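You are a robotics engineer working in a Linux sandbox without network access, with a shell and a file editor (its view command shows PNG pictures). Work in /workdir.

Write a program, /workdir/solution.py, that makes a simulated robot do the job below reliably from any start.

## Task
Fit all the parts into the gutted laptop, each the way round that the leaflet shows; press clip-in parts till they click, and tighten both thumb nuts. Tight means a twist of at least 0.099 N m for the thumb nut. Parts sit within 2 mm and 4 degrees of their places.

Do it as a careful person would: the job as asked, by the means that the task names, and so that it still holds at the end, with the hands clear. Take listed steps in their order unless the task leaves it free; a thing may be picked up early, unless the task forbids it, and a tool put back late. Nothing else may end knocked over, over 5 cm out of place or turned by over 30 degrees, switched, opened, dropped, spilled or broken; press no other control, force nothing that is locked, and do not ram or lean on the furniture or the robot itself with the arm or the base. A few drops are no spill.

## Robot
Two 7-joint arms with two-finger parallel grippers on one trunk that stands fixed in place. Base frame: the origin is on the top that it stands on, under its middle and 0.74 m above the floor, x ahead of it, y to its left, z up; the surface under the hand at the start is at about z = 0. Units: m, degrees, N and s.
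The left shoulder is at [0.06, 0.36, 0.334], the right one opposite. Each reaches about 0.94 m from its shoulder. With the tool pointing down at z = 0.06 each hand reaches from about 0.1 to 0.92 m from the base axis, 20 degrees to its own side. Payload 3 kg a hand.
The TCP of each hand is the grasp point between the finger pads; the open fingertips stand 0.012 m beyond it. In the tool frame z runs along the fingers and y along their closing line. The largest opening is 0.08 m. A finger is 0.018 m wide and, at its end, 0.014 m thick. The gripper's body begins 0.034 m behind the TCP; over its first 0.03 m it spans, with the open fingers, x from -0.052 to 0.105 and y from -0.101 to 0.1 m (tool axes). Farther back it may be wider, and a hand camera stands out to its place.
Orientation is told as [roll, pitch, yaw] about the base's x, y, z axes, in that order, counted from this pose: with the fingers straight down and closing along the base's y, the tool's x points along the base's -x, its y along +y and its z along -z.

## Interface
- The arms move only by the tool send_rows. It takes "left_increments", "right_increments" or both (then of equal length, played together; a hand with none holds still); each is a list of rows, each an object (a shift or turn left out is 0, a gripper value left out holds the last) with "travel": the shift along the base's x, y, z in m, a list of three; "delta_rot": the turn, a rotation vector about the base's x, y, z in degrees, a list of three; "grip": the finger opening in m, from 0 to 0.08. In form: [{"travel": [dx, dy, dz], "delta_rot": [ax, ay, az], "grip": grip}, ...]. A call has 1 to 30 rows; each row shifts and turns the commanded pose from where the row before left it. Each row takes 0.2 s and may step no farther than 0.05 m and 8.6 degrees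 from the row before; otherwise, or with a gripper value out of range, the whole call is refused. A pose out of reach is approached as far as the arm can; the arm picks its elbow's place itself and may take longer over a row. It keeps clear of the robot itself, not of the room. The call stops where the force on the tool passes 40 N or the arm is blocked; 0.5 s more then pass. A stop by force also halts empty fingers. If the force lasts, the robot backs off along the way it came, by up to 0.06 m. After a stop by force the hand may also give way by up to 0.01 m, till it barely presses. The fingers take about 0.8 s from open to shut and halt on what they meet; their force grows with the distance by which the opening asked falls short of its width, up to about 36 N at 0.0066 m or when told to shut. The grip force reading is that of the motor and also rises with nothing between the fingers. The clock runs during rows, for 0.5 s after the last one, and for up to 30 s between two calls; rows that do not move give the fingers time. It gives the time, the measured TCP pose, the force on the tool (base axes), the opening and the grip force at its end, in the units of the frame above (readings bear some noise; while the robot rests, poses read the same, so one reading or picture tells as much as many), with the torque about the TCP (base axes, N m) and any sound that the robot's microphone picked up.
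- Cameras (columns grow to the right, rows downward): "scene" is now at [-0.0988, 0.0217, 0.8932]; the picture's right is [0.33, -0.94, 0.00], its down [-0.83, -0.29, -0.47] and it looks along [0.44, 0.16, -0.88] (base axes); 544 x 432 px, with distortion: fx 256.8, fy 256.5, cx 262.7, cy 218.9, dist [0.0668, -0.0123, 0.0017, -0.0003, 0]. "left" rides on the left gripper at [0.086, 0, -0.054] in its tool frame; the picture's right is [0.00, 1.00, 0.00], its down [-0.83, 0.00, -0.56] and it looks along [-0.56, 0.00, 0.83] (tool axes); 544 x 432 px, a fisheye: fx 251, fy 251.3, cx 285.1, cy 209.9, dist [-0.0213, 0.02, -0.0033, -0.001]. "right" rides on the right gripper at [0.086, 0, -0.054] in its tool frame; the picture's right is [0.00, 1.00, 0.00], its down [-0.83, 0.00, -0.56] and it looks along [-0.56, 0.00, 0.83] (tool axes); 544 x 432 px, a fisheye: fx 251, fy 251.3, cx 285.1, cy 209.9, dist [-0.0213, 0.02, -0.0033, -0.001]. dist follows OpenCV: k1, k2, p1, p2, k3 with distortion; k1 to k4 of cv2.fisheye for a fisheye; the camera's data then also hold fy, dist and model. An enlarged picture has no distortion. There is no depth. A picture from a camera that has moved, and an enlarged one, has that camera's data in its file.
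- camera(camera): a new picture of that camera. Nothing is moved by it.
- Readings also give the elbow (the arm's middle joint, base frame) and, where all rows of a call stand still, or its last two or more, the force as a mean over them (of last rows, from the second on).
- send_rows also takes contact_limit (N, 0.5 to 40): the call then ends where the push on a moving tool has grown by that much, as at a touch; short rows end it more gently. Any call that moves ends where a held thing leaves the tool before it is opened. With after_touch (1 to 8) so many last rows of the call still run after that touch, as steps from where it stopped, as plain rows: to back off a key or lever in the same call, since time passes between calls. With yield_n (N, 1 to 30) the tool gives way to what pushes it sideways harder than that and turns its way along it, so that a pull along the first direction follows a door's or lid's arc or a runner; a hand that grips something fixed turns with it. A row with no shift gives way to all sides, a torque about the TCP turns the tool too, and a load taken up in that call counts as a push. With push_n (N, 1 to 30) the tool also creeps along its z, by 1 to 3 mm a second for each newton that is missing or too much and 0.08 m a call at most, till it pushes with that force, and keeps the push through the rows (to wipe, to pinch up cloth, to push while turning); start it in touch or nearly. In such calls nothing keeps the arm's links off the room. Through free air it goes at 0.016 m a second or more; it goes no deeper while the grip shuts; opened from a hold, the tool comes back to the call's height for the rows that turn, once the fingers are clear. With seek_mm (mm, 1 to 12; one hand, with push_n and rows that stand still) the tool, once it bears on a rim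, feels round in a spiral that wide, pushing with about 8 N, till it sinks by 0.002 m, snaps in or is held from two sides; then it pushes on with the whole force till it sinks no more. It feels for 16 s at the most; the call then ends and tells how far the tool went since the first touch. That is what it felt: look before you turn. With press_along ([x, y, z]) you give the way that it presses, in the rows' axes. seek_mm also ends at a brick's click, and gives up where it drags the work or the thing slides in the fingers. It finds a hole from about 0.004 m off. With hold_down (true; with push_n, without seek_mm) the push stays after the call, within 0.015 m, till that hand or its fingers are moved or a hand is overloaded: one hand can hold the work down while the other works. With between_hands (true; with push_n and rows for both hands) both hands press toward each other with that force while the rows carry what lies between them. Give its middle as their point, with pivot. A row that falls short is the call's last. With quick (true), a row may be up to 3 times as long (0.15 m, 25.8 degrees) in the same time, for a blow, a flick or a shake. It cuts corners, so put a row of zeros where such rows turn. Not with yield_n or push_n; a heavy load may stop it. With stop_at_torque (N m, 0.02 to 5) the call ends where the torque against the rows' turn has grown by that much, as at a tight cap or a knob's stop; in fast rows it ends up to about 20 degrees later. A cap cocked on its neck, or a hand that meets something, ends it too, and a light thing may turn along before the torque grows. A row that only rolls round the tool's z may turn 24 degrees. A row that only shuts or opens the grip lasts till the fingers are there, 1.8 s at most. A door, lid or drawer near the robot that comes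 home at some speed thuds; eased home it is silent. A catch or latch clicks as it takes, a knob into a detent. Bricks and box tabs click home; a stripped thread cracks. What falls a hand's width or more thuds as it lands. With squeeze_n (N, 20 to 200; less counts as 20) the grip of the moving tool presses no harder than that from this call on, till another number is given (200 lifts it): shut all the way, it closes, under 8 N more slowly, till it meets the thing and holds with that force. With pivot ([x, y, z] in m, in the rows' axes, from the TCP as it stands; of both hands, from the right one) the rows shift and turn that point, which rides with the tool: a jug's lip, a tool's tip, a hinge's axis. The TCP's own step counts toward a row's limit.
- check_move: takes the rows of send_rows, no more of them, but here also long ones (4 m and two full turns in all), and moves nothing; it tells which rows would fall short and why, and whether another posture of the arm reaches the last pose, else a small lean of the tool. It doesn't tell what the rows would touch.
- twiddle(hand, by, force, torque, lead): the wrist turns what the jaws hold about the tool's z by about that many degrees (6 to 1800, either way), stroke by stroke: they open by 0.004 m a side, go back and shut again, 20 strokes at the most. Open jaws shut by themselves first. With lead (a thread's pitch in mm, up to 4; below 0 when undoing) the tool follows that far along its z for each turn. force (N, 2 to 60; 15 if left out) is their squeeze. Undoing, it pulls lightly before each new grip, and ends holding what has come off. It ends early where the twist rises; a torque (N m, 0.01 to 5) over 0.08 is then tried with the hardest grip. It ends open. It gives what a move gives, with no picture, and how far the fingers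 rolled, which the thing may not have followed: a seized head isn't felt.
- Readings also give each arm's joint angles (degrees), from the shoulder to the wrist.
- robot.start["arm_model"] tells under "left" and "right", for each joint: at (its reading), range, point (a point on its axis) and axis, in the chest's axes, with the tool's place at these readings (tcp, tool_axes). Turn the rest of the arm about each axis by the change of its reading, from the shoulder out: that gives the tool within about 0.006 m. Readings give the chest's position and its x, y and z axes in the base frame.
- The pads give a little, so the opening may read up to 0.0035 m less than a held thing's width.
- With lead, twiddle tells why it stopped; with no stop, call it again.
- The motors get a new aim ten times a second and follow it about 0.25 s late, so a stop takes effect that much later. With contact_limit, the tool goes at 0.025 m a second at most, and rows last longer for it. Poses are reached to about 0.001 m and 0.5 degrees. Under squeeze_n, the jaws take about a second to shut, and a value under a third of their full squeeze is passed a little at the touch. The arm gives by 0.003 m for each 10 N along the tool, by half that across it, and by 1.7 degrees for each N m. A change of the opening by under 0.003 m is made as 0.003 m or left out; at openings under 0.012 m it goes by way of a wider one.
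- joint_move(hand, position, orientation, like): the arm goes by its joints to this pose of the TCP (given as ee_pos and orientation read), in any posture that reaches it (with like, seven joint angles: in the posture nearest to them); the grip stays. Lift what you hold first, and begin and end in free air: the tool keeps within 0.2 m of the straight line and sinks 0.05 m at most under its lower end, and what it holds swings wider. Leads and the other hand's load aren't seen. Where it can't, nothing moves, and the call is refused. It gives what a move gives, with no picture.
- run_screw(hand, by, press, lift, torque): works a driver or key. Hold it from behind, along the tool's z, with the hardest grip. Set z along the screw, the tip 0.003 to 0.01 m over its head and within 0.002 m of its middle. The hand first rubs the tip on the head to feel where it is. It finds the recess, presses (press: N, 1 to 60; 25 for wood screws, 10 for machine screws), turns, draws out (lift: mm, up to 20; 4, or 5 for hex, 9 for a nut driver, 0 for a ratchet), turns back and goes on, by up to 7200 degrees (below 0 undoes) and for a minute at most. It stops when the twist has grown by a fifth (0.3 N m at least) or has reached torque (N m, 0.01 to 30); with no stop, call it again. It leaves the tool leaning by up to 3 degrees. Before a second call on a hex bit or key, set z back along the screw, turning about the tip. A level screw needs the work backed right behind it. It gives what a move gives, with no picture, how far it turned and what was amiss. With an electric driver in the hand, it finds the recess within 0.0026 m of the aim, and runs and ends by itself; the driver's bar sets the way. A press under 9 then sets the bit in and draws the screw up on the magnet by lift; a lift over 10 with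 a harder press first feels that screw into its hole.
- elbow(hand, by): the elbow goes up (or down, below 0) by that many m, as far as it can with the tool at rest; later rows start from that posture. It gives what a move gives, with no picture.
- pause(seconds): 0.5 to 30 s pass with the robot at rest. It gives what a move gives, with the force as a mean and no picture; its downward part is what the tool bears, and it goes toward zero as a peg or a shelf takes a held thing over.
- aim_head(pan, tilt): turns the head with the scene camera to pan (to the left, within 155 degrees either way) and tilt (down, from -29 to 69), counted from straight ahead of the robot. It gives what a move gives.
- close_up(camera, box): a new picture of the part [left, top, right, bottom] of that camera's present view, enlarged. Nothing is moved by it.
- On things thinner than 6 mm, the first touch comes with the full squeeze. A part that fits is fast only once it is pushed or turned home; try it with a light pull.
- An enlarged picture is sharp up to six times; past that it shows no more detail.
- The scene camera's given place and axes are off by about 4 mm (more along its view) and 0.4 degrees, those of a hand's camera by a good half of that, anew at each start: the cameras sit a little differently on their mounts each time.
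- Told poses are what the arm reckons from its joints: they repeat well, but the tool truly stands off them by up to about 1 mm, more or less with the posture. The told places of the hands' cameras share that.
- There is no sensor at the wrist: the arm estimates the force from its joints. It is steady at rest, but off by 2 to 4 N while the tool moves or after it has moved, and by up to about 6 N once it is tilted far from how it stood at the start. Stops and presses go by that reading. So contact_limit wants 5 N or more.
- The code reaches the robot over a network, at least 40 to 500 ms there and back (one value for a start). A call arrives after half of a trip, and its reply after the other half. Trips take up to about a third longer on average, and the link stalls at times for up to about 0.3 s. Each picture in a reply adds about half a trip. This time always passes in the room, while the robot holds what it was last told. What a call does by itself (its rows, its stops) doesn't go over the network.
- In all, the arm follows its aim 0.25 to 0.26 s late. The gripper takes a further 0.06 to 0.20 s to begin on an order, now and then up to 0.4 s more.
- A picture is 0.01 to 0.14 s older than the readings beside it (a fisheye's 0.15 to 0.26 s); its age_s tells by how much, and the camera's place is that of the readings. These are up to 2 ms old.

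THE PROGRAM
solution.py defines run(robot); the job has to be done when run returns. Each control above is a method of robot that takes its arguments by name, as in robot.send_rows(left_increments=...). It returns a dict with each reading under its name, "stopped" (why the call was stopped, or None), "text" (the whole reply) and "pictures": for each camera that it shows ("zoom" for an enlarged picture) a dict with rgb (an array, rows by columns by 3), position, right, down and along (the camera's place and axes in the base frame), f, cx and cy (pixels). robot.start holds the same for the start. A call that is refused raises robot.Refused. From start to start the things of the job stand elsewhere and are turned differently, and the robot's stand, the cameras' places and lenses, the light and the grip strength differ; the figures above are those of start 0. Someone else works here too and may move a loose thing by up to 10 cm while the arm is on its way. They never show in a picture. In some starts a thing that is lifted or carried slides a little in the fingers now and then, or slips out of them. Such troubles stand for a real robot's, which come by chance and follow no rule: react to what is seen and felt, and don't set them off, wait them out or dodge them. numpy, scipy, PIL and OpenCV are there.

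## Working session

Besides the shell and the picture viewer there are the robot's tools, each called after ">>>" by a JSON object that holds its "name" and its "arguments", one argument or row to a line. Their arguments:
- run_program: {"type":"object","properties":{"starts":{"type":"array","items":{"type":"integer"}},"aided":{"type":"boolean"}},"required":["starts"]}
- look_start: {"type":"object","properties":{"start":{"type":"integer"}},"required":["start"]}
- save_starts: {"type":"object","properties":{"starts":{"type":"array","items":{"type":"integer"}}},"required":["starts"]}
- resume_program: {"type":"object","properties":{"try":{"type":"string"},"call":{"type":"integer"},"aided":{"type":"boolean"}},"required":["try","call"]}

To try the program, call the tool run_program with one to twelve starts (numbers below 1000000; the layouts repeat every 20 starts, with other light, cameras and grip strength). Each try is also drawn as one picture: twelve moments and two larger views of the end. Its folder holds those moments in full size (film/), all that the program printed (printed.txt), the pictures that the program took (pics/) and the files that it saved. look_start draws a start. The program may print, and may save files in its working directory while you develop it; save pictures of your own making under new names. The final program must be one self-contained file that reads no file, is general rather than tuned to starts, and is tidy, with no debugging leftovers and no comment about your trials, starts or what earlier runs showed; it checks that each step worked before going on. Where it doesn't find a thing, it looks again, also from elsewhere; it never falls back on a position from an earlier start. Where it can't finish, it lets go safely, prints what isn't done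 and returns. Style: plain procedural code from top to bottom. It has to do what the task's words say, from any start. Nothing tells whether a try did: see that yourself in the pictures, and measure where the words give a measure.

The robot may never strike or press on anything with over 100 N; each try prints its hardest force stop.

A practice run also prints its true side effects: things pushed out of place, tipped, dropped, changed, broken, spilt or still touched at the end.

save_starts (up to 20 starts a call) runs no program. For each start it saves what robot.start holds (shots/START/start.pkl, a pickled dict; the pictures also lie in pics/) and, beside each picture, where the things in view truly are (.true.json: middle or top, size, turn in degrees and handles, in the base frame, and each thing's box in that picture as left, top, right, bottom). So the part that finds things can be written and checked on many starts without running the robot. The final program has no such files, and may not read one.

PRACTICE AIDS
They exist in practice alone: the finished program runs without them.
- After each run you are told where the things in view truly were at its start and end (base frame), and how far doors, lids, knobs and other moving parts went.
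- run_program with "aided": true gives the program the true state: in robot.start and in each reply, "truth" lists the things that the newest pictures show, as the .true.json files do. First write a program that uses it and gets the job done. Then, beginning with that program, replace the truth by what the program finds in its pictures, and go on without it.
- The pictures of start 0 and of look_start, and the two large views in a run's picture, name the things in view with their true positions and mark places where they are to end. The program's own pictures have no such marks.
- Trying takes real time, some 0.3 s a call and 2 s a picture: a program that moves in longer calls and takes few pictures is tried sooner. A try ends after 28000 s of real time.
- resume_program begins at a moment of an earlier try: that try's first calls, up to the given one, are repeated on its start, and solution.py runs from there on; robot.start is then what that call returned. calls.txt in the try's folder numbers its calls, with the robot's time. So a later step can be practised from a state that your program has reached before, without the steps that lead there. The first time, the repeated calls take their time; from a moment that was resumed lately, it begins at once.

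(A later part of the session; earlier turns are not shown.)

```bash
cd /workdir; cat src/10_base.py src/20_models.py
```

```text
"""Refit the gutted laptop: find each part with the hand cameras, set it in its place, press it home, tighten the nuts.

A pose is a 4 x 4 matrix in metres. A model is a list of upright prisms, written in millimetres in the thing's own
frame. The laptop's frame has x to the right and y toward the hinges; each part has the same axes once it is fitted.
"""
import heapq
import itertools

import cv2
import numpy as np
from numpy.linalg import inv, norm
from scipy.optimize import least_squares
from scipy.spatial.transform import Rotation

MM = 0.001
DEGREE = np.pi / 180
HANDS = ("left", "right")
TIP = 0.0127        # the fingertips beyond the tool's point


class Trouble(Exception):
    """A step did not work as it should."""


# ---------------------------------------------------------------- poses

def frame(position=(0, 0, 0), axes=np.eye(3)):
    pose = np.eye(4)
    pose[:3, :3], pose[:3, 3] = axes, position
    return pose


def turn(x=0.0, y=0.0, z=0.0):
    return Rotation.from_euler("xyz", [x, y, z], degrees=True).as_matrix()


def flat(x, y, z, yaw=0.0):
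    return frame((x, y, z), turn(z=yaw))


def upright(x, y, z, yaw, lean=0.0):
    """The tool with its fingers down, leaning about its closing line."""
    return frame((x, y, z), turn(y=lean + 180, z=yaw))


def tips_at(x, y, z, yaw, lean=0.0):
    """The tool with the lowest edge of its fingertips at a point."""
    return upright(x, y, z, yaw, lean) @ frame((0.009 * np.sign(lean), 0, -TIP))


def raised(pose, by):
    return frame((0, 0, by)) @ pose


def at_height(pose, height):
    return raised(pose, height - pose[2, 3])


def backed(pose, height):
    """The tool drawn back along its fingers to a height."""
    return pose @ frame((0, 0, (height - pose[2, 3]) / pose[2, 2]))


def nudge(step):
    return frame(step[:3], Rotation.from_rotvec(step[3:]).as_matrix())


def difference(pose):
    return np.r_[pose[:3, 3], Rotation.from_matrix(pose[:3, :3]).as_rotvec()]


def carry(pose, points):
    return np.asarray(points) @ pose[:3, :3].T + pose[:3, 3]


def heading(pose):
    """The yaw of a thing or of the tool, in degrees."""
    return np.degrees(np.arctan2(-pose[0, 1], pose[1, 1]))


def apart(a, b):
    return norm(a[:2, 3] - b[:2, 3])


def doubt(across, up, tilt, yaw):
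    """The covariance of a pose, from millimetres and degrees."""
    return np.diag(np.r_[across * MM, across * MM, up * MM, tilt * DEGREE, tilt * DEGREE, yaw * DEGREE] ** 2)


# ---------------------------------------------------------------- what the things look like

TABLE, PINK, FLOOR, HOLE = (70, 115, 115), (220, 150, 165), (94, 101, 104), (45, 50, 50)
DARK, GREY, SILVER, STEEL, WHITE = (58, 63, 63), (118, 127, 130), (160, 171, 174), (195, 208, 208), (212, 226, 224)
GREEN, BLUE, RED = (62, 118, 88), (62, 90, 128), (145, 72, 66)
YELLOW, GOLD, COPPER, BEIGE = (228, 200, 88), (195, 178, 90), (177, 114, 70), (215, 214, 180)


def prism(rim, low, high, colour, sharp=True):
    """The rim runs anticlockwise. Only sharp prisms have edges to measure by; the others just hide things."""
    return {"rim": np.array(rim, float) * MM, "low": low * MM, "high": high * MM, "colour": colour, "sharp": sharp,
            "shade": 0.55}


def smooth(shape):
    """A shape with rounded rims, of which only the outline shows."""
    return dict(shape, shade=1.0)


def block(x, y, wide, deep, low, high, colour, corner=0.0, sharp=True):
    rim = []
    for k, (sx, sy) in enumerate(((1, 1), (-1, 1), (-1, -1), (1, -1))):
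        for a in np.radians(90 * k + np.linspace(0, 90, 4 if corner else 1)):
            rim.append((x + sx * (wide / 2 - corner) + corner * np.cos(a),
                        y + sy * (deep / 2 - corner) + corner * np.sin(a)))
    return prism(rim, low, high, colour, sharp)


def patch(left, right, front, back, level, colour):
    return block((left + right) / 2, (front + back) / 2, right - left, back - front, level, level, colour)


def disc(x, y, wide, low, high, colour, deep=None, sharp=True):
    a = np.linspace(0, 2 * np.pi, 20, endpoint=False)
    return prism(np.c_[x + wide / 2 * np.cos(a), y + (deep or wide) / 2 * np.sin(a)], low, high, colour, sharp)


def pipe_side(offset):
    a = np.radians(np.linspace(0, 90, 7))
    first = np.c_[-31 - (15 + offset) * np.sin(a), 15 - (15 + offset) * np.cos(a)]
    second = np.c_[-61 + (15 - offset) * np.cos(a), 31 + (15 - offset) * np.sin(a)]
    return np.vstack([(14, -offset), first, second, (-116, 46 - offset)])


BOARD_POSTS = ((-66, -14), (-66, 82), (130, -14), (130, 82), (32, 34))
PINS = [(-66, 82, 18.5), (130, -14, 18.5), (-140, -6, 16.8), (-112, -6, 16.8), (-146, 31, 16.5), (-100, 77, 16.5),
        *((x, y, 16.5) for x in (-148, 148) for y in (-51, -89))]
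BOSSES = [(x, y) for x in (-162, 0, 162) for y in (-106, 106)]
WALLS = ((0, -113.7, 328, 2.5), (-168.7, -65, 2.5, 88), (-168.7, 60, 2.5, 98), (168.7, -24, 2.5, 170),
         (168.7, 97, 2.5, 24), (0, 113.7, 55, 2.5), (-125, 113.7, 78, 2.5), (125, 113.7, 78, 2.5))
CARD_SOCKETS = ((38, 26, 65.5), (38, -24, 65.5), (89, 28, 19.9))
CHIPS = ((-96.5, 23.5, 7.4), (-96.5, 11.5, 7.4), (-96.5, -0.5, 7.4), (-28.9, 34.9, 14.7), (-13.5, 36.4, 9.6),
         (-38, -16, 8.5), (23.5, 0.4, 7.5), (53.8, 0.4, 7.7), (84, 0, 8.75))
MODELS = {
    "laptop": [
        block(0, 0, 339.5, 229.5, 0, 10, FLOOR, sharp=False),
        *(disc(x, y, 8.1, 13, 13, GOLD) for x, y in BOARD_POSTS),
        *(disc(x, -6, 7.3, 11.9, 11.9, GOLD) for x in (-140, -112)),
        *(disc(x, y, 3.6, 10, top - 2, FLOOR, sharp=False) for x, y, top in PINS),
        *(disc(x, y, 1.9, top, top, WHITE) for x, y, top in PINS),
        *(disc(x, y, 6, 10, 16.2, DARK, sharp=False) for x, y in BOSSES),
        *(disc(x, y, 3.2, 16.3, 16.3, GOLD) for x, y in BOSSES),
        *(block(x, 105, 40, 12, 10, 16.8, STEEL, sharp=False) for x in (-57, 57)),
        *(block(x, 105, 36.6, 8.5, 18, 18, WHITE) for x in (-57, 57)),
        *(block(*wall, 10, 17.6, FLOOR, sharp=False) for wall in WALLS),
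        *(block(*wall, 17.7, 17.7, STEEL) for wall in WALLS)],
    "main board": [
        block(0, 0, 208.15, 108.15, 0, 1.6, BLUE, 2), block(-19, 0, 21.7, 29.7, 1.6, 10.6, STEEL, 0.7),
        disc(-98, 48, 4.5, 1.61, 1.61, HOLE), disc(98, -48, 4.5, 1.61, 1.61, HOLE),
        block(-68, 16, 34, 34, 1.6, 4.9, BEIGE),
        *(disc(-68, y, 9.3, 1.6, 7.55, GOLD) for y in (46, -14)),
        *(disc(-68, y, 5, 7.55, 14.5, STEEL, sharp=False) for y in (46, -14)),
        *(disc(-68, y, 3, 17, 17, WHITE) for y in (46, -14)),
        *(block(x, y, wide, 23.6, 1.6, 4.9, DARK) for x, y, wide in CARD_SOCKETS),
        *(block(x, y - 10.7, wide, 2.2, 4.95, 4.95, GOLD) for x, y, wide in CARD_SOCKETS),
        block(-56, -40, 77.5, 15.9, 1.6, 4.9, DARK), block(-93.65, -40, 2.2, 15.9, 4.95, 4.95, GOLD),
        disc(89, -22, 16, 1.6, 4.9, DARK), disc(89, -22, 8.1, 4.95, 4.95, GOLD),
        block(27, 50.5, 34.2, 5.2, 1.6, 2.9, WHITE),
        *(block(x, -50.6, 14.2, 5.2, 1.6, 2.9, WHITE) for x in (11, 37, 67)),
        *(block(x, y, wide, wide, 1.8, 1.8, DARK) for x, y, wide in CHIPS)],
    "processor": [
        block(0, 0, 37.7, 37.7, 0, 1.6, GREEN), block(0, 0, 18.1, 11.9, 1.6, 2.5, GREY),
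        prism([(-18.1, -18.1), (-10, -18.1), (-18.1, -10)], 1.65, 1.65, YELLOW)],
    "solid state stick": [
        block(0, 0, 80.3, 22.1, 0, 1.65, DARK), block(9.1, 0, 47.6, 17.5, 1.65, 3.45, DARK, sharp=False),
        patch(-14, 32.2, -8.06, 8.06, 3.5, WHITE), patch(-40.1, -36, -10.2, 10.2, 1.66, GOLD)],
    "wifi card": [
        block(0, 0, 22.15, 30.2, 0, 1.68, RED, 1), block(0, 0, 18, 18, 1.68, 3.45, GREY, sharp=False),
        block(0, 0, 17.1, 17.1, 3.5, 3.5, WHITE), *(disc(x, 12, 2.7, 2.9, 2.9, GOLD) for x in (-5, 5)),
        patch(-9.06, -3.75, -14.9, -11.35, 1.69, GOLD), patch(-1.35, 9.5, -14.9, -11.35, 1.69, GOLD)],
    "ram module": [
        block(0, 0, 67.9, 30.2, 0, 1.64, GREEN, 1),
        *(block(16.07 * k, 2, 12.1, 18.1, 1.64, 3.27, DARK) for k in (-1.5, -0.5, 0.5, 1.5)),
        patch(-32.3, -10.2, -14.9, -11.35, 1.65, GOLD), patch(-6.8, 31.7, -14.9, -11.35, 1.65, GOLD)],
    "coin cell": [disc(0, 0, 20.1, 0, 2.85, STEEL)],
    "cooling fan": [
        block(0, 0, 56.2, 56.2, 0, 9.85, DARK, 3), block(0, 0, 55.8, 55.8, 9.9, 9.9, STEEL, 3),
        disc(0, 0, 38.1, 9.91, 9.91, DARK), disc(0, 0, 15.1, 9.92, 9.92, STEEL),
        prism([(0, 27.2), (-6.75, 20.1), (6.75, 20.1)], 9.92, 9.92, RED),
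        *(disc(s, s, 4.5, 9.91, 9.91, HOLE) for s in (-23, 23))],
    "port board": [
        block(0, 0, 62.25, 28.15, 0, 1.56, GREEN, 2), block(-23.5, 0, 16.5, 14.5, 1.56, 9.3, STEEL),
        block(10.55, 0, 8.9, 18, 1.56, 7.8, WHITE), *(disc(x, 0, 4.4, 1.57, 1.57, HOLE) for x in (-3, 25))],
    "heat sink": [
        block(0, 0, 30, 76, 10.7, 13.7, GREY, 4), *(disc(0, y, 5.9, 13.71, 13.71, HOLE) for y in (-30, 30)),
        block(-86.8, 46.2, 57.8, 16.2, 0, 13.3, COPPER),
        prism(np.vstack([pipe_side(-5), pipe_side(5)[::-1]]), 13.8, 15.5, COPPER)],
    "thumb nut": [
        disc(0, 0, 15, 9, 9, GOLD), disc(0, 0, 16.2, 0, 8.3, HOLE, sharp=False), disc(0, 0, 5.9, 9.01, 9.01, HOLE)],
    "hinge cover": [smooth(block(0, 0, 43.8, 15.65, 0, 10.2, GREY, 0.6))],
    "charging jack": [
        smooth(block(0, 0, 17.9, 13.8, 0.7, 10.7, YELLOW, 1)), patch(-8.06, -1.94, -7.17, 7.17, 11.3, STEEL)],
    "hard disk": [
        block(0, 0, 78.1, 53.6, 0, 8.3, SILVER), patch(-21.75, 34.25, -21, 21, 8.9, WHITE),
        patch(-39, -32.7, -18, 18, 8.9, DARK)],
    "battery": [
        block(0, 0, 160, 55.6, 0, 8.4, DARK), patch(-64.3, 14.2, -22.1, -9, 8.9, WHITE),
        patch(54.1, 72.8, 19.9, 28.2, 8.9, WHITE)],
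    "speaker": [
        block(0, 0, 24.1, 50.2, 0, 9, DARK, 3.5), disc(0, 0, 16.15, 9.5, 9.5, STEEL, 25.7),
        *(disc(0, y, 8.45, 9.55, 9.55, BLUE) for y in (-19, 19)),
        *(disc(0, y, 4.3, 9.56, 9.56, HOLE) for y in (-19, 19))],
}
ALIKE_AFTER = {"coin cell": 30, "thumb nut": 30, "hinge cover": 180, "speaker": 180}
TRAY, LEAFLET = 14 * MM, 0.423        # the height of the cards on their tray, the width of the leaflet
PITCH, TIGHT = 0.8 * MM, 0.125        # the studs' thread, and the twist to tighten to (N m)
CARDS = ("processor", "solid state stick", "wifi card", "ram module", "coin cell")
CLIP_IN = CARDS + ("hinge cover", "charging jack", "hard disk", "battery")
HEMMED_IN = ("hinge cover", "hard disk", "battery")     # these leave the fingers little room to open

# The leaflet's steps: each part and where its foot belongs in the laptop.
STEPS = (("main board", 32, 34, 13),
         ("processor", -36, 50, 17.9), ("solid state stick", -24, -6, 17.9), ("wifi card", 121, 62, 17.9),
         ("ram module", 70, 60, 17.9), ("ram module", 70, 10, 17.9), ("coin cell", 121, 12, 17.9),
         ("cooling fan", -123, 54, 10), ("port board", -137, -6, 11.9),
         ("heat sink", -36, 50, 10), ("thumb nut", -36, 80, 23.5), ("thumb nut", -36, 20, 23.5),
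         ("hinge cover", -57, 105, 10), ("hinge cover", 57, 105, 10), ("charging jack", 158, 72, 10),
         ("hard disk", 85, -70, 10), ("battery", -44, -70, 10), ("speaker", -148, -70, 10), ("speaker", 148, -70, 10))

# Grips that leave the fingers room in the laptop, the best first: where on the part (x, y), the closing line,
# the width there, the fingertips' height over the part's foot, and how far over its seat the part is let go.
GRIPS = {"main board": [(-19, 0, "y", 29.7, 7.6, 0)],
         "processor": [(0, 0, "x", 37.7, -1.2, 0)],
         "solid state stick": [(5, 0, "y", 22.1, -1.2, 0)],
         "wifi card": [(0, 0, "x", 22.15, -1.0, 1.2)],
         "ram module": [(x, 0, "y", 30.2, -1.2, 0) for x in (0, 20, -20)],
         "coin cell": [(0, 0, "y", 20.1, 0.3, 2.4)],
         "cooling fan": [(0, 0, "y", 56.2, 4.5, 0), (0, 0, "x", 56.2, 5.5, 0)],
         "port board": [(10.5, 0, "y", 18, 2.5, 0)],
         "heat sink": [(-46, 23, "x", 10, 12, 0)],
         "thumb nut": [(0, 0, "x", 16.2, 4.2, 0)],
         "hinge cover": [(0, 6.5, "x", 43.8, 5.7, 3)],
         "charging jack": [(-2, 0, "y", 13.8, 4.5, 0)],
         "hard disk": [(0, 0, "y", 53.6, 3, 0)],
         "battery": [(x, 0, "y", 55.6, 3, 0) for x in (0, 22, -25, -50, 62)],
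         "speaker": [(0, 0, "y", 50.2, 3, 0), (0, 0, "x", 24.1, 4.5, 4.5)]}
# The blocks by which a part can be fetched out of a corner: where (x, y), their size, and the fingertips' height.
HANDLES = {"main board": [(-19, 0, 21.7, 29.7, 4)],
           "processor": [(0, 0, 37.7, 37.7, -1.2)],
           "solid state stick": [(0, 0, 80.3, 22.1, -1.2)],
           "wifi card": [(0, 0, 22.15, 30.2, -1.2)],
           "ram module": [(0, 0, 67.9, 30.2, -1.2)],
           "coin cell": [(0, 0, 20.1, 20.1, 0.3)],
           "cooling fan": [(0, 0, 56.2, 56.2, 1.5)],
           "port board": [(10.5, 0, 8.9, 18, 2.5), (-23.5, 0, 16.5, 14.5, 2.5)],
           "heat sink": [(-46, 23, 10, 16, 10), (0, 0, 30, 76, 8)],
           "thumb nut": [(0, 0, 16.2, 16.2, 1.5)],
           "hinge cover": [(0, 0, 43.8, 15.65, 1.5)],
           "charging jack": [(0, 0, 17.9, 13.8, 1.5)],
           "hard disk": [(0, 0, 78.1, 53.6, 1.5)],
           "battery": [(0, 0, 160, 55.6, 1.5)],
           "speaker": [(0, 0, 24.1, 50.2, 1.5)]}
# Where a part is pressed home (x, y), and how high it is there.
PRESS = {"main board": (-19, 0, 10.6), "processor": (0, 0, 2.5), "solid state stick": (0, 0, 3.5),
         "wifi card": (0, 0, 3.5), "ram module": (0, 0, 3.27), "coin cell": (0, 0, 2.85), "cooling fan": (0, 0, 9.9),
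         "port board": (10.5, 0, 7.8), "hinge cover": (0, 0, 10.2), "charging jack": (0, 0, 11.3),
         "hard disk": (0, 0, 8.9), "battery": (0, 0, 8.4), "speaker": (0, 0, 9.5)}
```

```bash
cd /workdir; cat src/30_arms.py src/40_pictures.py
```

```text
# ---------------------------------------------------------------- the arms and the room about them

now = {}        # the latest readings
arms = {}       # for each hand: its joints, its camera, what it holds
sounds = []     # what was heard in each move
room = {}       # the table's edges, the leaflet's pose, the pictures of the whole table

CRUISE = 0.07           # the tool's height over all that lies on the table
OVER_ALL = 0.36         # the tool's height over the leaflet, too
REST = np.array([0, -45, 0, 110, 0, 115, -45.0])    # the arm drawn up over its own foot
TUCKED = (-65, 0, 145, 0, 100)                      # its middle joints when it has to get round the head's pole
PLAIN, FLIPPED = (0, 20, -20), (140, 152, 120)      # how far the wrist swings round the tool; flipped, it gets nearer
SLACK = np.array([0.15 * MM] * 3 + [0.35 * DEGREE] * 2 + [0.25 * DEGREE])       # less than this, the joints stick
HAND_BALLS = np.array([
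    *((0, y, -0.066, 0.033) for y in (-0.07, -0.035, 0, 0.035, 0.07)), (0.087, 0, -0.06, 0.024),
    (0.06, 0, -0.08, 0.024), (-0.032, 0, -0.058, 0.022), (0, -0.03, 0, 0.01), (0, 0.03, 0, 0.01),
    (0, 0, -0.12, 0.05), (0.03, 0, -0.125, 0.048), (0, 0, -0.18, 0.052), (0, 0, -0.25, 0.055)])


def learn_arms(start):
    chest = frame(start["chest position"], np.array(start["chest axes"]).T)
    for hand in HANDS:
        model = start["arm_model"][hand]
        axes = np.array(model["axis"]) @ chest[:3, :3].T
        tool = frame(model["tcp"], Rotation.from_matrix(np.array(model["tool_axes"]).T).as_matrix())
        arms[hand] = {"at": np.array(model["at"]), "range": np.array(model["range"]), "tool": chest @ tool,
                      "points": carry(chest, model["point"]), "axes": axes / norm(axes, axis=1)[:, None],
                      "lens": start["pictures"][hand], "mount": np.eye(4), "level": 0.0,
                      "load": None, "parked": False}
        arms[hand]["resting"] = balls(hand, REST)


def other(hand):
    return HANDS[hand == "left"]


def tool_pose(hand):
    return frame(now[hand + "_ee_pos"], turn(*now[hand + "_orientation"]) @ turn(y=180))


def posture(hand):
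    return np.array(now[hand + "_joint angles"])


def bearing_of(hand, point):
    x, y = point[:2] - arms[hand]["points"][0, :2]
    return np.degrees(np.arctan2(y, x))


def chain(hand, joints):
    """A point on each joint, each joint's axis, and the tool's pose."""
    arm = arms[hand]
    turns = Rotation.from_rotvec(arm["axes"] * (joints - arm["at"])[:, None], degrees=True).as_matrix()
    axes, shift, points, ways = np.eye(3), np.zeros(3), np.empty((7, 3)), np.empty((7, 3))
    for k, point in enumerate(arm["points"]):
        points[k], ways[k] = axes @ point + shift, axes @ arm["axes"][k]
        axes = axes @ turns[k]
        shift = points[k] - axes @ point
    return points, ways, frame(shift, axes) @ arm["tool"]


def solve(hand, pose, joints):
    """The joint angles near the given ones that reach the pose, with the last joint left as it is."""
    joints, (low, high) = np.array(joints, float), arms[hand]["range"].T
    for _ in range(20):
        points, ways, tool = chain(hand, joints)
        miss = np.r_[pose[:3, 3] - tool[:3, 3], 0.3 * difference(pose @ inv(tool))[3:]]
        if norm(miss) < 0.3 * MM:
            return joints if (joints > low + 2).all() and (joints < high - 2).all() and joints[3] > 45 else None
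        slope = np.c_[np.cross(ways, tool[:3, 3] - points), 0.3 * ways].T[:, :6]
        step = np.degrees(np.linalg.solve(slope.T @ slope + (1e-5 + 0.02 * miss @ miss) * np.eye(6), slope.T @ miss))
        joints[:6] += step * min(1, 25 / np.abs(step).max())
    return None


def balls(hand, joints):
    """Balls (x, y, z, radius) that cover the arm: the foot and shoulder first, the hand and its load last."""
    (_, shoulder, upper, elbow, wrist, _, _), ways, tool = chain(hand, joints)
    links = [(shoulder * (1, 1, 0.15), 0.085), (shoulder * (1, 1, 0.4), 0.07), (shoulder * (1, 1, 0.65), 0.075),
             *((shoulder + s * ways[1], 0.075) for s in (-0.055, 0.055)), ((shoulder + upper) / 2, 0.07),
             *((elbow + s * ways[3], 0.075) for s in (-0.045, 0.045)), (wrist - 0.3 * ways[4] * mirror(hand), 0.07),
             *((wrist - s * ways[4] * mirror(hand), 0.085) for s in (0.1, 0.2)),
             *((wrist + s * ways[5], 0.062) for s in (-0.06, 0.06))]
    own = HAND_BALLS if arms[hand]["load"] is None else np.vstack([HAND_BALLS, arms[hand]["load"]["balls"]])
    return np.vstack([[(*centre, radius) for centre, radius in links], np.c_[carry(tool, own[:, :3]), own[:, 3]]])


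def mirror(hand):
    return np.sign(arms[hand]["axes"][0, 2])


def outside(*gaps):
    """The distance from a body, given the distances from its faces."""
    return norm(np.maximum(gaps, 0), axis=0) + np.minimum(np.max(gaps, axis=0), 0)


def room_gap(points):
    """How far each point is from the walls, the bench behind, the head's pole and the leaflet."""
    x, y, z = points.T
    gaps = [room["back"] - x, room["left"] - y, y - room["right"], outside(x - room["front"] + 0.14, z - 0.25),
            np.hypot(x, y) - 0.024, outside(np.hypot(x, y) - 0.056, z - 0.042), outside(np.hypot(x, y) - 0.12, 0.82 - z),
            outside(np.abs(x + 0.026) - 0.098, np.abs(y) - 0.029, np.abs(z - 0.096) - 0.013)]
    if "leaflet" in room:
        along, behind, _ = carry(inv(room["leaflet"]), points).T
        gaps.append(outside(np.abs(along) - LEAFLET / 2 - 2 * MM, np.maximum(0.485 * z - 0.875 * behind - 0.006, z - 0.28)))
    else:
        gaps.append(outside(0.35 - x, z - 0.3))
    return np.min(gaps, axis=0)


def between(some, others):
    return (norm(some[:, None, :3] - others[:, :3], axis=2) - some[:, None, 3] - others[:, 3]).min()


def clearance(hand, joints, beside):
    """The least gap between the arm and the room, its own foot and shoulder, or the balls beside it."""
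    own = balls(hand, joints)
    fold = 175 - joints[3] - 20 * max(0, np.sin(mirror(hand) * joints[4] * DEGREE))
    return min((room_gap(own[5:, :3]) - own[5:, 3]).min(), between(own[11:], own[:5]) - 0.012,
               between(own[5:], beside) - 0.02, 0.005 * fold)


def hand_gap(pose):
    return (room_gap(carry(pose, HAND_BALLS[:, :3])) - HAND_BALLS[:, 3]).min()


def postures(hand, pose, swings=PLAIN + FLIPPED, then=None, spare=-2 * MM):
    """The postures, the plainest first, that reach the pose and go on to the next while the other arm rests."""
    x, y, _ = pose[:3, 3] - arms[hand]["points"][0]
    bearing, side, (low, high) = np.degrees(np.arctan2(y, x)), mirror(hand), arms[hand]["range"][6]
    way = [pose] if then is None else [pose, pose @ nudge(difference(inv(pose) @ then) / 2), then]
    if np.hypot(x, y) > 0.9 or any(hand_gap(stop) < spare for stop in way[::-1]):
        return
    for swing in swings:
        roll, out = (side * (bearing - heading(pose) + swing) - low) % 360 + low, swing / 140
        if low + 8 < roll < high - 8 and (swing in PLAIN or np.hypot(x, y) < 0.36):
            found = [[side * (bearing + 10 * out), 10, -15 * side * out, 140 + 18 * abs(out), -147 * side * out,
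                      30 - 38 * abs(out), roll]]
            for stop in way:
                found.append(solve(hand, stop, found[-1]))
                if found[-1] is None or clearance(hand, found[-1], arms[other(hand)]["resting"]) < spare:
                    break
            else:
                yield found[1]


def reachable(hand, pose):
    return next(postures(hand, pose), None) is not None


def underside(hand, joints):
    own = balls(hand, joints)[11:]
    return (own[:, 2] - own[:, 3]).min()


def leg(hand, start, end, beside, splits=3):
    """The postures that lead from one to another without sinking, swinging up or touching, or None."""
    first, middle, last = (chain(hand, joints)[2] for joints in (start, (start + end) / 2, end))
    sag = (first[2, 3] + last[2, 3]) / 2 - middle[2, 3]
    if splits and abs(end[4] - start[4]) < 60 and abs(sag) > (0.008 if min(first[2, 3], last[2, 3]) < 0.15 else 0.015):
        level = solve(hand, raised(middle, sag), (start + end) / 2)
        if level is not None:
            halves = leg(hand, start, level, beside, splits - 1), leg(hand, level, end, beside, splits - 1)
            return halves[0] + halves[1] if all(halves) else None
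    least = min(0.0, clearance(hand, start, beside) - MM, clearance(hand, end, beside) - MM)
    lowest = min(0.04, underside(hand, start), underside(hand, end)) - 3 * MM
    for share in np.linspace(1, 0, int(np.abs(end - start).max() / 4) + 2)[:-1]:
        joints = start + share * (end - start)
        if underside(hand, joints) < lowest or clearance(hand, joints, beside) < least:
            return None
    return [end]


def route(hand, start, goal, beside):
    """The shortest way found to a posture: straight, or by way of postures that are drawn in or raised."""
    straight = leg(hand, start, goal, beside)
    if straight:
        return straight
    stops, foot = [(start, 0), (goal, 0)], arms[hand]["points"][0]
    for end in (start, goal):
        tool = chain(hand, end)[2]
        own = bearing_of(hand, tool[:3, 3])
        for height, share in itertools.product({max(tool[2, 3], z) for z in (CRUISE, 0.15, OVER_ALL + 0.03)}, (1, 0.5)):
            place = foot[:2] + 0.36 * np.array([np.cos(share * own * DEGREE), np.sin(share * own * DEGREE)])
            found = [solve(hand, upright(*place, height, share * own - mirror(hand) * roll),
                           [mirror(hand) * share * own, 10, 0, 140, 0, 30, roll]) for roll in (start[6], goal[6])]
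            lifted = solve(hand, at_height(tool, height), end)
            found += [] if lifted is None else [lifted * (share, 1, 1, 1, 1, 1, 1)]
            stops += [(joints, 20 + 400 * height) for joints in found if joints is not None]
        stops += [(np.r_[first, TUCKED, roll], 200) for first in (0, end[0], mirror(hand) * own) for roll in (end[6], -180)]
    stops[2:] = [stop for stop in stops[2:] if clearance(hand, stop[0], beside) > 0]
    queue, ways = [(0.0, 0, 0)], {}
    while queue:
        cost, to, since = heapq.heappop(queue)
        way = None if to in ways else leg(hand, stops[since][0], stops[to][0], beside) if to else []
        if way is not None:
            ways[to] = ways.get(since, []) + way
            if to == 1:
                return ways[to]
            for k, (joints, toll) in enumerate(stops):
                heapq.heappush(queue, (cost + toll + norm(joints - stops[to][0]), k, to))
    return None


# ---------------------------------------------------------------- moves

def send(robot, hand, rows, **options):
    now.update(robot.send_rows(**{hand + "_increments": rows}, **options))
    arms[hand]["parked"] = False
    sounds.append(str(now.pop("heard", "")))
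    return now["stopped"]


def rows_to(hand, pose, pace=0.03):
    tool = tool_pose(hand)
    shift, spin = pose[:3, 3] - tool[:3, 3], np.degrees(difference(pose @ inv(tool))[3:])
    count = min(28, int(max(norm(shift) / pace, norm(spin) / 7)) + 1)
    return [{"travel": (shift / count).tolist(), "delta_rot": (spin / count).tolist()}] * count


def glide(robot, hand, pose, pace=0.03):
    """Move the tool in a straight line through free air."""
    for _ in range(3):
        if send(robot, hand, rows_to(hand, pose, pace) + [{}]):
            raise Trouble(f"the {hand} hand was stopped: {now['stopped']}")
        if norm(tool_pose(hand)[:3, 3] - pose[:3, 3]) < 3 * MM:
            return
    raise Trouble(f"the {hand} hand fell short of its aim")


def lower(robot, hand, pose, step=2.5 * MM, steer=True):
    """Lower the tool in small steps, held to the pose's line, till it is there or is held up; give the height left."""
    asked = tool_pose(hand)[2, 3]
    while True:
        tool = tool_pose(hand)
        left, lag = tool[2, 3] - pose[2, 3], tool[2, 3] - asked
        if lag > 2.5 * MM:
            send(robot, hand, [{"travel": [0, 0, (lag - MM) / 2]}] * 2)
        if left < 0.25 * MM or lag > 2.5 * MM:
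            return left
        down = max(min(left, step), 0.5 * MM)
        asked -= down
        miss = steer * np.r_[pose[:2, 3] - tool[:2, 3], 0, difference(pose @ inv(tool))[3:]]
        miss *= 0.8 * (np.abs(miss) > SLACK)
        aim = frame(tool[:3, 3] + miss[:3] - (0, 0, down), nudge(miss)[:3, :3] @ tool[:3, :3])
        if send(robot, hand, rows_to(hand, aim, MM) + [{}]):
            return tool_pose(hand)[2, 3] - pose[2, 3]


def force(hand):
    return np.array(now[hand + "_contact_force"])


def snapped(since):
    return any("snap" in sound or "click" in sound for sound in sounds[since:])


def push(robot, hand, rest, most, since):
    """Bear down bit by bit, easing any load from the side, till something has snapped or the force is reached."""
    start = tool_pose(hand)[2, 3]
    while not snapped(since) and start - tool_pose(hand)[2, 3] < 6 * MM:
        load = force(hand) - rest
        step = np.r_[0.07 * MM * load[:2], -np.clip((most - load[2]) * 0.3, 0.5, 1.6) * MM]
        if load[2] > most or send(robot, hand, [{"travel": (step / 2).tolist()}] * 2 + [{}] * 2):
            break
    level, load = tool_pose(hand)[2, 3], force(hand)[2] - rest[2]
    send(robot, hand, [{"travel": [0, 0, 0.1 * MM * max(load, 0) + MM]}] * 3)
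    return level


def grip(robot, hand, opening):
    send(robot, hand, [{"grip": float(np.clip(opening, 0, 0.08))}, {}])
    return now[hand + "_finger_gap"]


def swing(robot, hand, joints, pose=None, splits=3):
    """Go to a posture by the joints, in shorter steps where the robot refuses the whole; tell whether it went."""
    pose = chain(hand, joints)[2] if pose is None else pose
    angles = Rotation.from_matrix(pose[:3, :3] @ turn(y=180)).as_euler("xyz", degrees=True)
    try:
        now.update(robot.joint_move(hand=hand, position=pose[:3, 3].tolist(), orientation=angles.tolist(),
                                    like=joints.tolist()))
    except robot.Refused:
        return splits > 0 and swing(robot, hand, (posture(hand) + joints) / 2, None, splits - 1) \
            and swing(robot, hand, joints, pose, splits - 1)
    arms[hand]["parked"] = False
    if now["stopped"]:
        raise Trouble(f"the {hand} arm was stopped: {now['stopped']}")
    return True


def rise(robot, hand):
    if tool_pose(hand)[2, 3] < CRUISE - 5 * MM:
        glide(robot, hand, backed(tool_pose(hand), CRUISE), pace=0.015)


def follow(robot, hand, joints, pose=None):
    way = route(hand, posture(hand), joints, balls(other(hand), posture(other(hand))))
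    return way and all(swing(robot, hand, stop) for stop in way[:-1]) and swing(robot, hand, joints, pose)


def park(robot, hand):
    if not arms[hand]["parked"]:
        rise(robot, hand)
        if not follow(robot, hand, REST):
            raise Trouble(f"the {hand} arm cannot get out of the way")
        arms[hand]["parked"] = True


def go(robot, hand, poses, then=None):
    """Go to the first of these poses to which there is a clear way, in a posture that can go on to the next."""
    park(robot, other(hand))
    rise(robot, hand)
    for swings, pose in itertools.product((PLAIN, FLIPPED), poses):
        if any(follow(robot, hand, joints, pose) for joints in postures(hand, pose, swings, then)):
            return pose
    raise Trouble(f"the {hand} hand has no clear way to its aim")


# ---------------------------------------------------------------- pictures

CAMERA = frame((0.086, 0, -0.054), np.array([(0, 1, 0), (-0.8276, 0, -0.5613), (-0.5613, 0, 0.8276)]).T)


def project(view, points):
    seen = carry(inv(view["pose"]), points)
    return view["f"] * seen[..., :2] / np.maximum(seen[..., 2:], 0.01) + view["centre"]


def sample(image, pixels, how=cv2.INTER_LINEAR, outside=0):
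    pixels = np.asarray(pixels, np.float32).reshape(len(pixels), -1, 2)
    return cv2.remap(image, pixels[..., 0], pixels[..., 1], how, borderValue=outside)


def as_view(picture):
    axes = Rotation.from_matrix(np.array([picture["right"], picture["down"], picture["along"]]).T).as_matrix()
    return {"pose": frame(picture["position"], axes), "f": picture["f"], "rgb": picture["rgb"].astype(np.float32),
            "centre": np.array([picture["cx"], picture["cy"]])}


def is_teal(rgb):
    red, green, blue = np.moveaxis(rgb, -1, 0)
    return (green > 1.15 * red + 2) & (blue > 1.1 * red) & (np.abs(green - blue) < 0.25 * green)


def picture_of(robot, hand, point, reach):
    """An enlarged view of what lies within reach of a point, with the hand's own parts marked as hidden."""
    arm, camera = arms[hand], tool_pose(hand) @ CAMERA
    lens, ray = arm["lens"], carry(inv(camera @ arm["mount"]), point)
    middle = lens["f"] * np.arctan2(norm(ray[:2]), ray[2]) * ray[:2] / (norm(ray[:2]) + 1e-9) + (lens["cx"], lens["cy"])
    half = np.clip(lens["f"] * np.arctan(reach / norm(ray)), 45, 150)
    middle = np.clip(middle, half, np.array(lens["rgb"].shape[1::-1]) - half)
    box = [int(edge) for edge in (*(middle - half), *(middle + half))]
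    view = as_view(robot.close_up(camera=hand, box=box)["pictures"]["zoom"])
    view.update(told=view["pose"], pose=view["pose"] @ arm["mount"], hand=hand, point=np.array(point), maps={},
                rgb=cv2.GaussianBlur(view["rgb"], (0, 0), 0.8))
    view["hidden"] = np.zeros(view["rgb"].shape[:2], np.uint8)
    gap = now[hand + "_finger_gap"] / 2
    finger = [(x, gap + y, z) for x in (-0.011, 0.011) for y, z in ((-MM, TIP), (0.015, TIP), (-MM, -0.04), (0.036, -0.04))]
    body = list(itertools.product((-0.05, 0.035), (-0.11, 0.11), (-0.031, -0.06)))
    for corners in (np.array(finger), np.array(finger) * (1, -1, 1), np.array(body)):
        hide(view, carry(tool_pose(hand), corners))
    return view


def hide(view, corners, margin=1):
    outline = cv2.convexHull(np.clip(project(view, corners), -9999, 9999).astype(np.int32))
    cv2.fillConvexPoly(view["hidden"], outline, 1)
    cv2.polylines(view["hidden"], [outline], True, 1, 2 * margin)


def measure_room(robot):
    """Find the table's edges, and with them the walls, by the head's camera."""
    x, y = np.meshgrid(np.arange(-0.4, 1.1, 0.004), np.arange(-1.4, 1.6, 0.004))
    table = np.zeros(x.shape, np.uint8)
    for pan, tilt in ((50, 58), (-45, 62), (0, 62)):
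        now.update(robot.aim_head(pan=pan, tilt=tilt))
        picture = robot.camera(camera="scene")["pictures"]["scene"]
        view = as_view(picture)
        lens = np.array([[view["f"], 0, picture["cx"]], [0, picture["fy"], picture["cy"]], [0, 0, 1]])
        straight = cv2.undistort(cv2.blur(view["rgb"], (2, 2)), lens, np.array(picture["dist"]))
        table |= sample(np.uint8(is_teal(straight)), project(view, np.dstack([x, y, 0 * x])), cv2.INTER_NEAREST)
    table = cv2.morphologyEx(table, cv2.MORPH_OPEN, np.ones((9, 9), np.uint8))
    across, along = x[0, table.sum(0) > 60], y[table.sum(1) > 25, 0]
    if len(across) < 50 or len(along) < 50:
        raise Trouble("the table is not in sight")
    room.update(front=across.min(), back=across.max(), right=along.min(), left=along.max())


def in_sight(hand, pose, point):
    ray = np.linspace(carry(pose, CAMERA[:3, 3]), point, 12)[:-1]
    feet = np.vstack([balls(h, posture(h))[:3] for h in HANDS])
    return between(np.c_[ray, 0 * ray[:, 0]], feet) > 0 and ("leaflet" not in room or room_gap(ray).min() > 0)


def overlook(robot, hand, point, height, turned=0):
    """Bring the camera over a point, with the tool at this height and the wrist turned about so much from plain."""
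    plain, options = bearing_of(hand, point) + turned, []
    for slant, aside in itertools.product((10, 22, 34, 44), range(-180, 180, 30)):
        ahead = (height - CAMERA[2, 3]) * np.tan(slant * DEGREE) - CAMERA[0, 3]
        place = carry(flat(point[0], point[1], height, plain + aside), (-ahead, 0, 0))
        options.append((5 * slant + abs(aside), upright(*place, plain + aside)))
    return go(robot, hand, [pose for _, pose in sorted(options, key=lambda o: o[0]) if in_sight(hand, pose, point)])


def nearest_hands(point):
    return sorted(HANDS, key=lambda hand: norm(arms[hand]["points"][0, :2] - point[:2]))


def balance(hand):
    """Scale the camera's colours so that the table has its own."""
    table = [view["rgb"][is_teal(view["rgb"])] for view in room["views"] if view["hand"] == hand]
    if not sum(len(pixels) for pixels in table):
        raise Trouble(f"the {hand} camera does not see the table")
    arms[hand]["gain"] = np.float32(TABLE / np.median(np.vstack(table), axis=0))


def survey(robot, turned=0):
    """Take pictures of the whole table from above."""
    room["views"] = []
    across = np.linspace(room["left"] - 0.17, room["right"] + 0.17, 6)
    spots = [np.array((x, y, 0.0)) for y in across for x in (room["back"] - 0.19, room["front"] + 0.2)]
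    feet = np.array([arms[hand]["points"][0, :2] for hand in HANDS])
    for hand in HANDS:
        for spot in spots:
            if nearest_hands(spot)[0] == hand:
                spot[0] += 0.14 * (norm(feet - spot[:2], axis=1).min() < 0.15)
                try:
                    overlook(robot, hand, spot, OVER_ALL, turned)
                    room["views"].append(picture_of(robot, hand, spot, 0.27))
                except Trouble as trouble:
                    print("Part of the table is not seen:", trouble)
        balance(hand)
```

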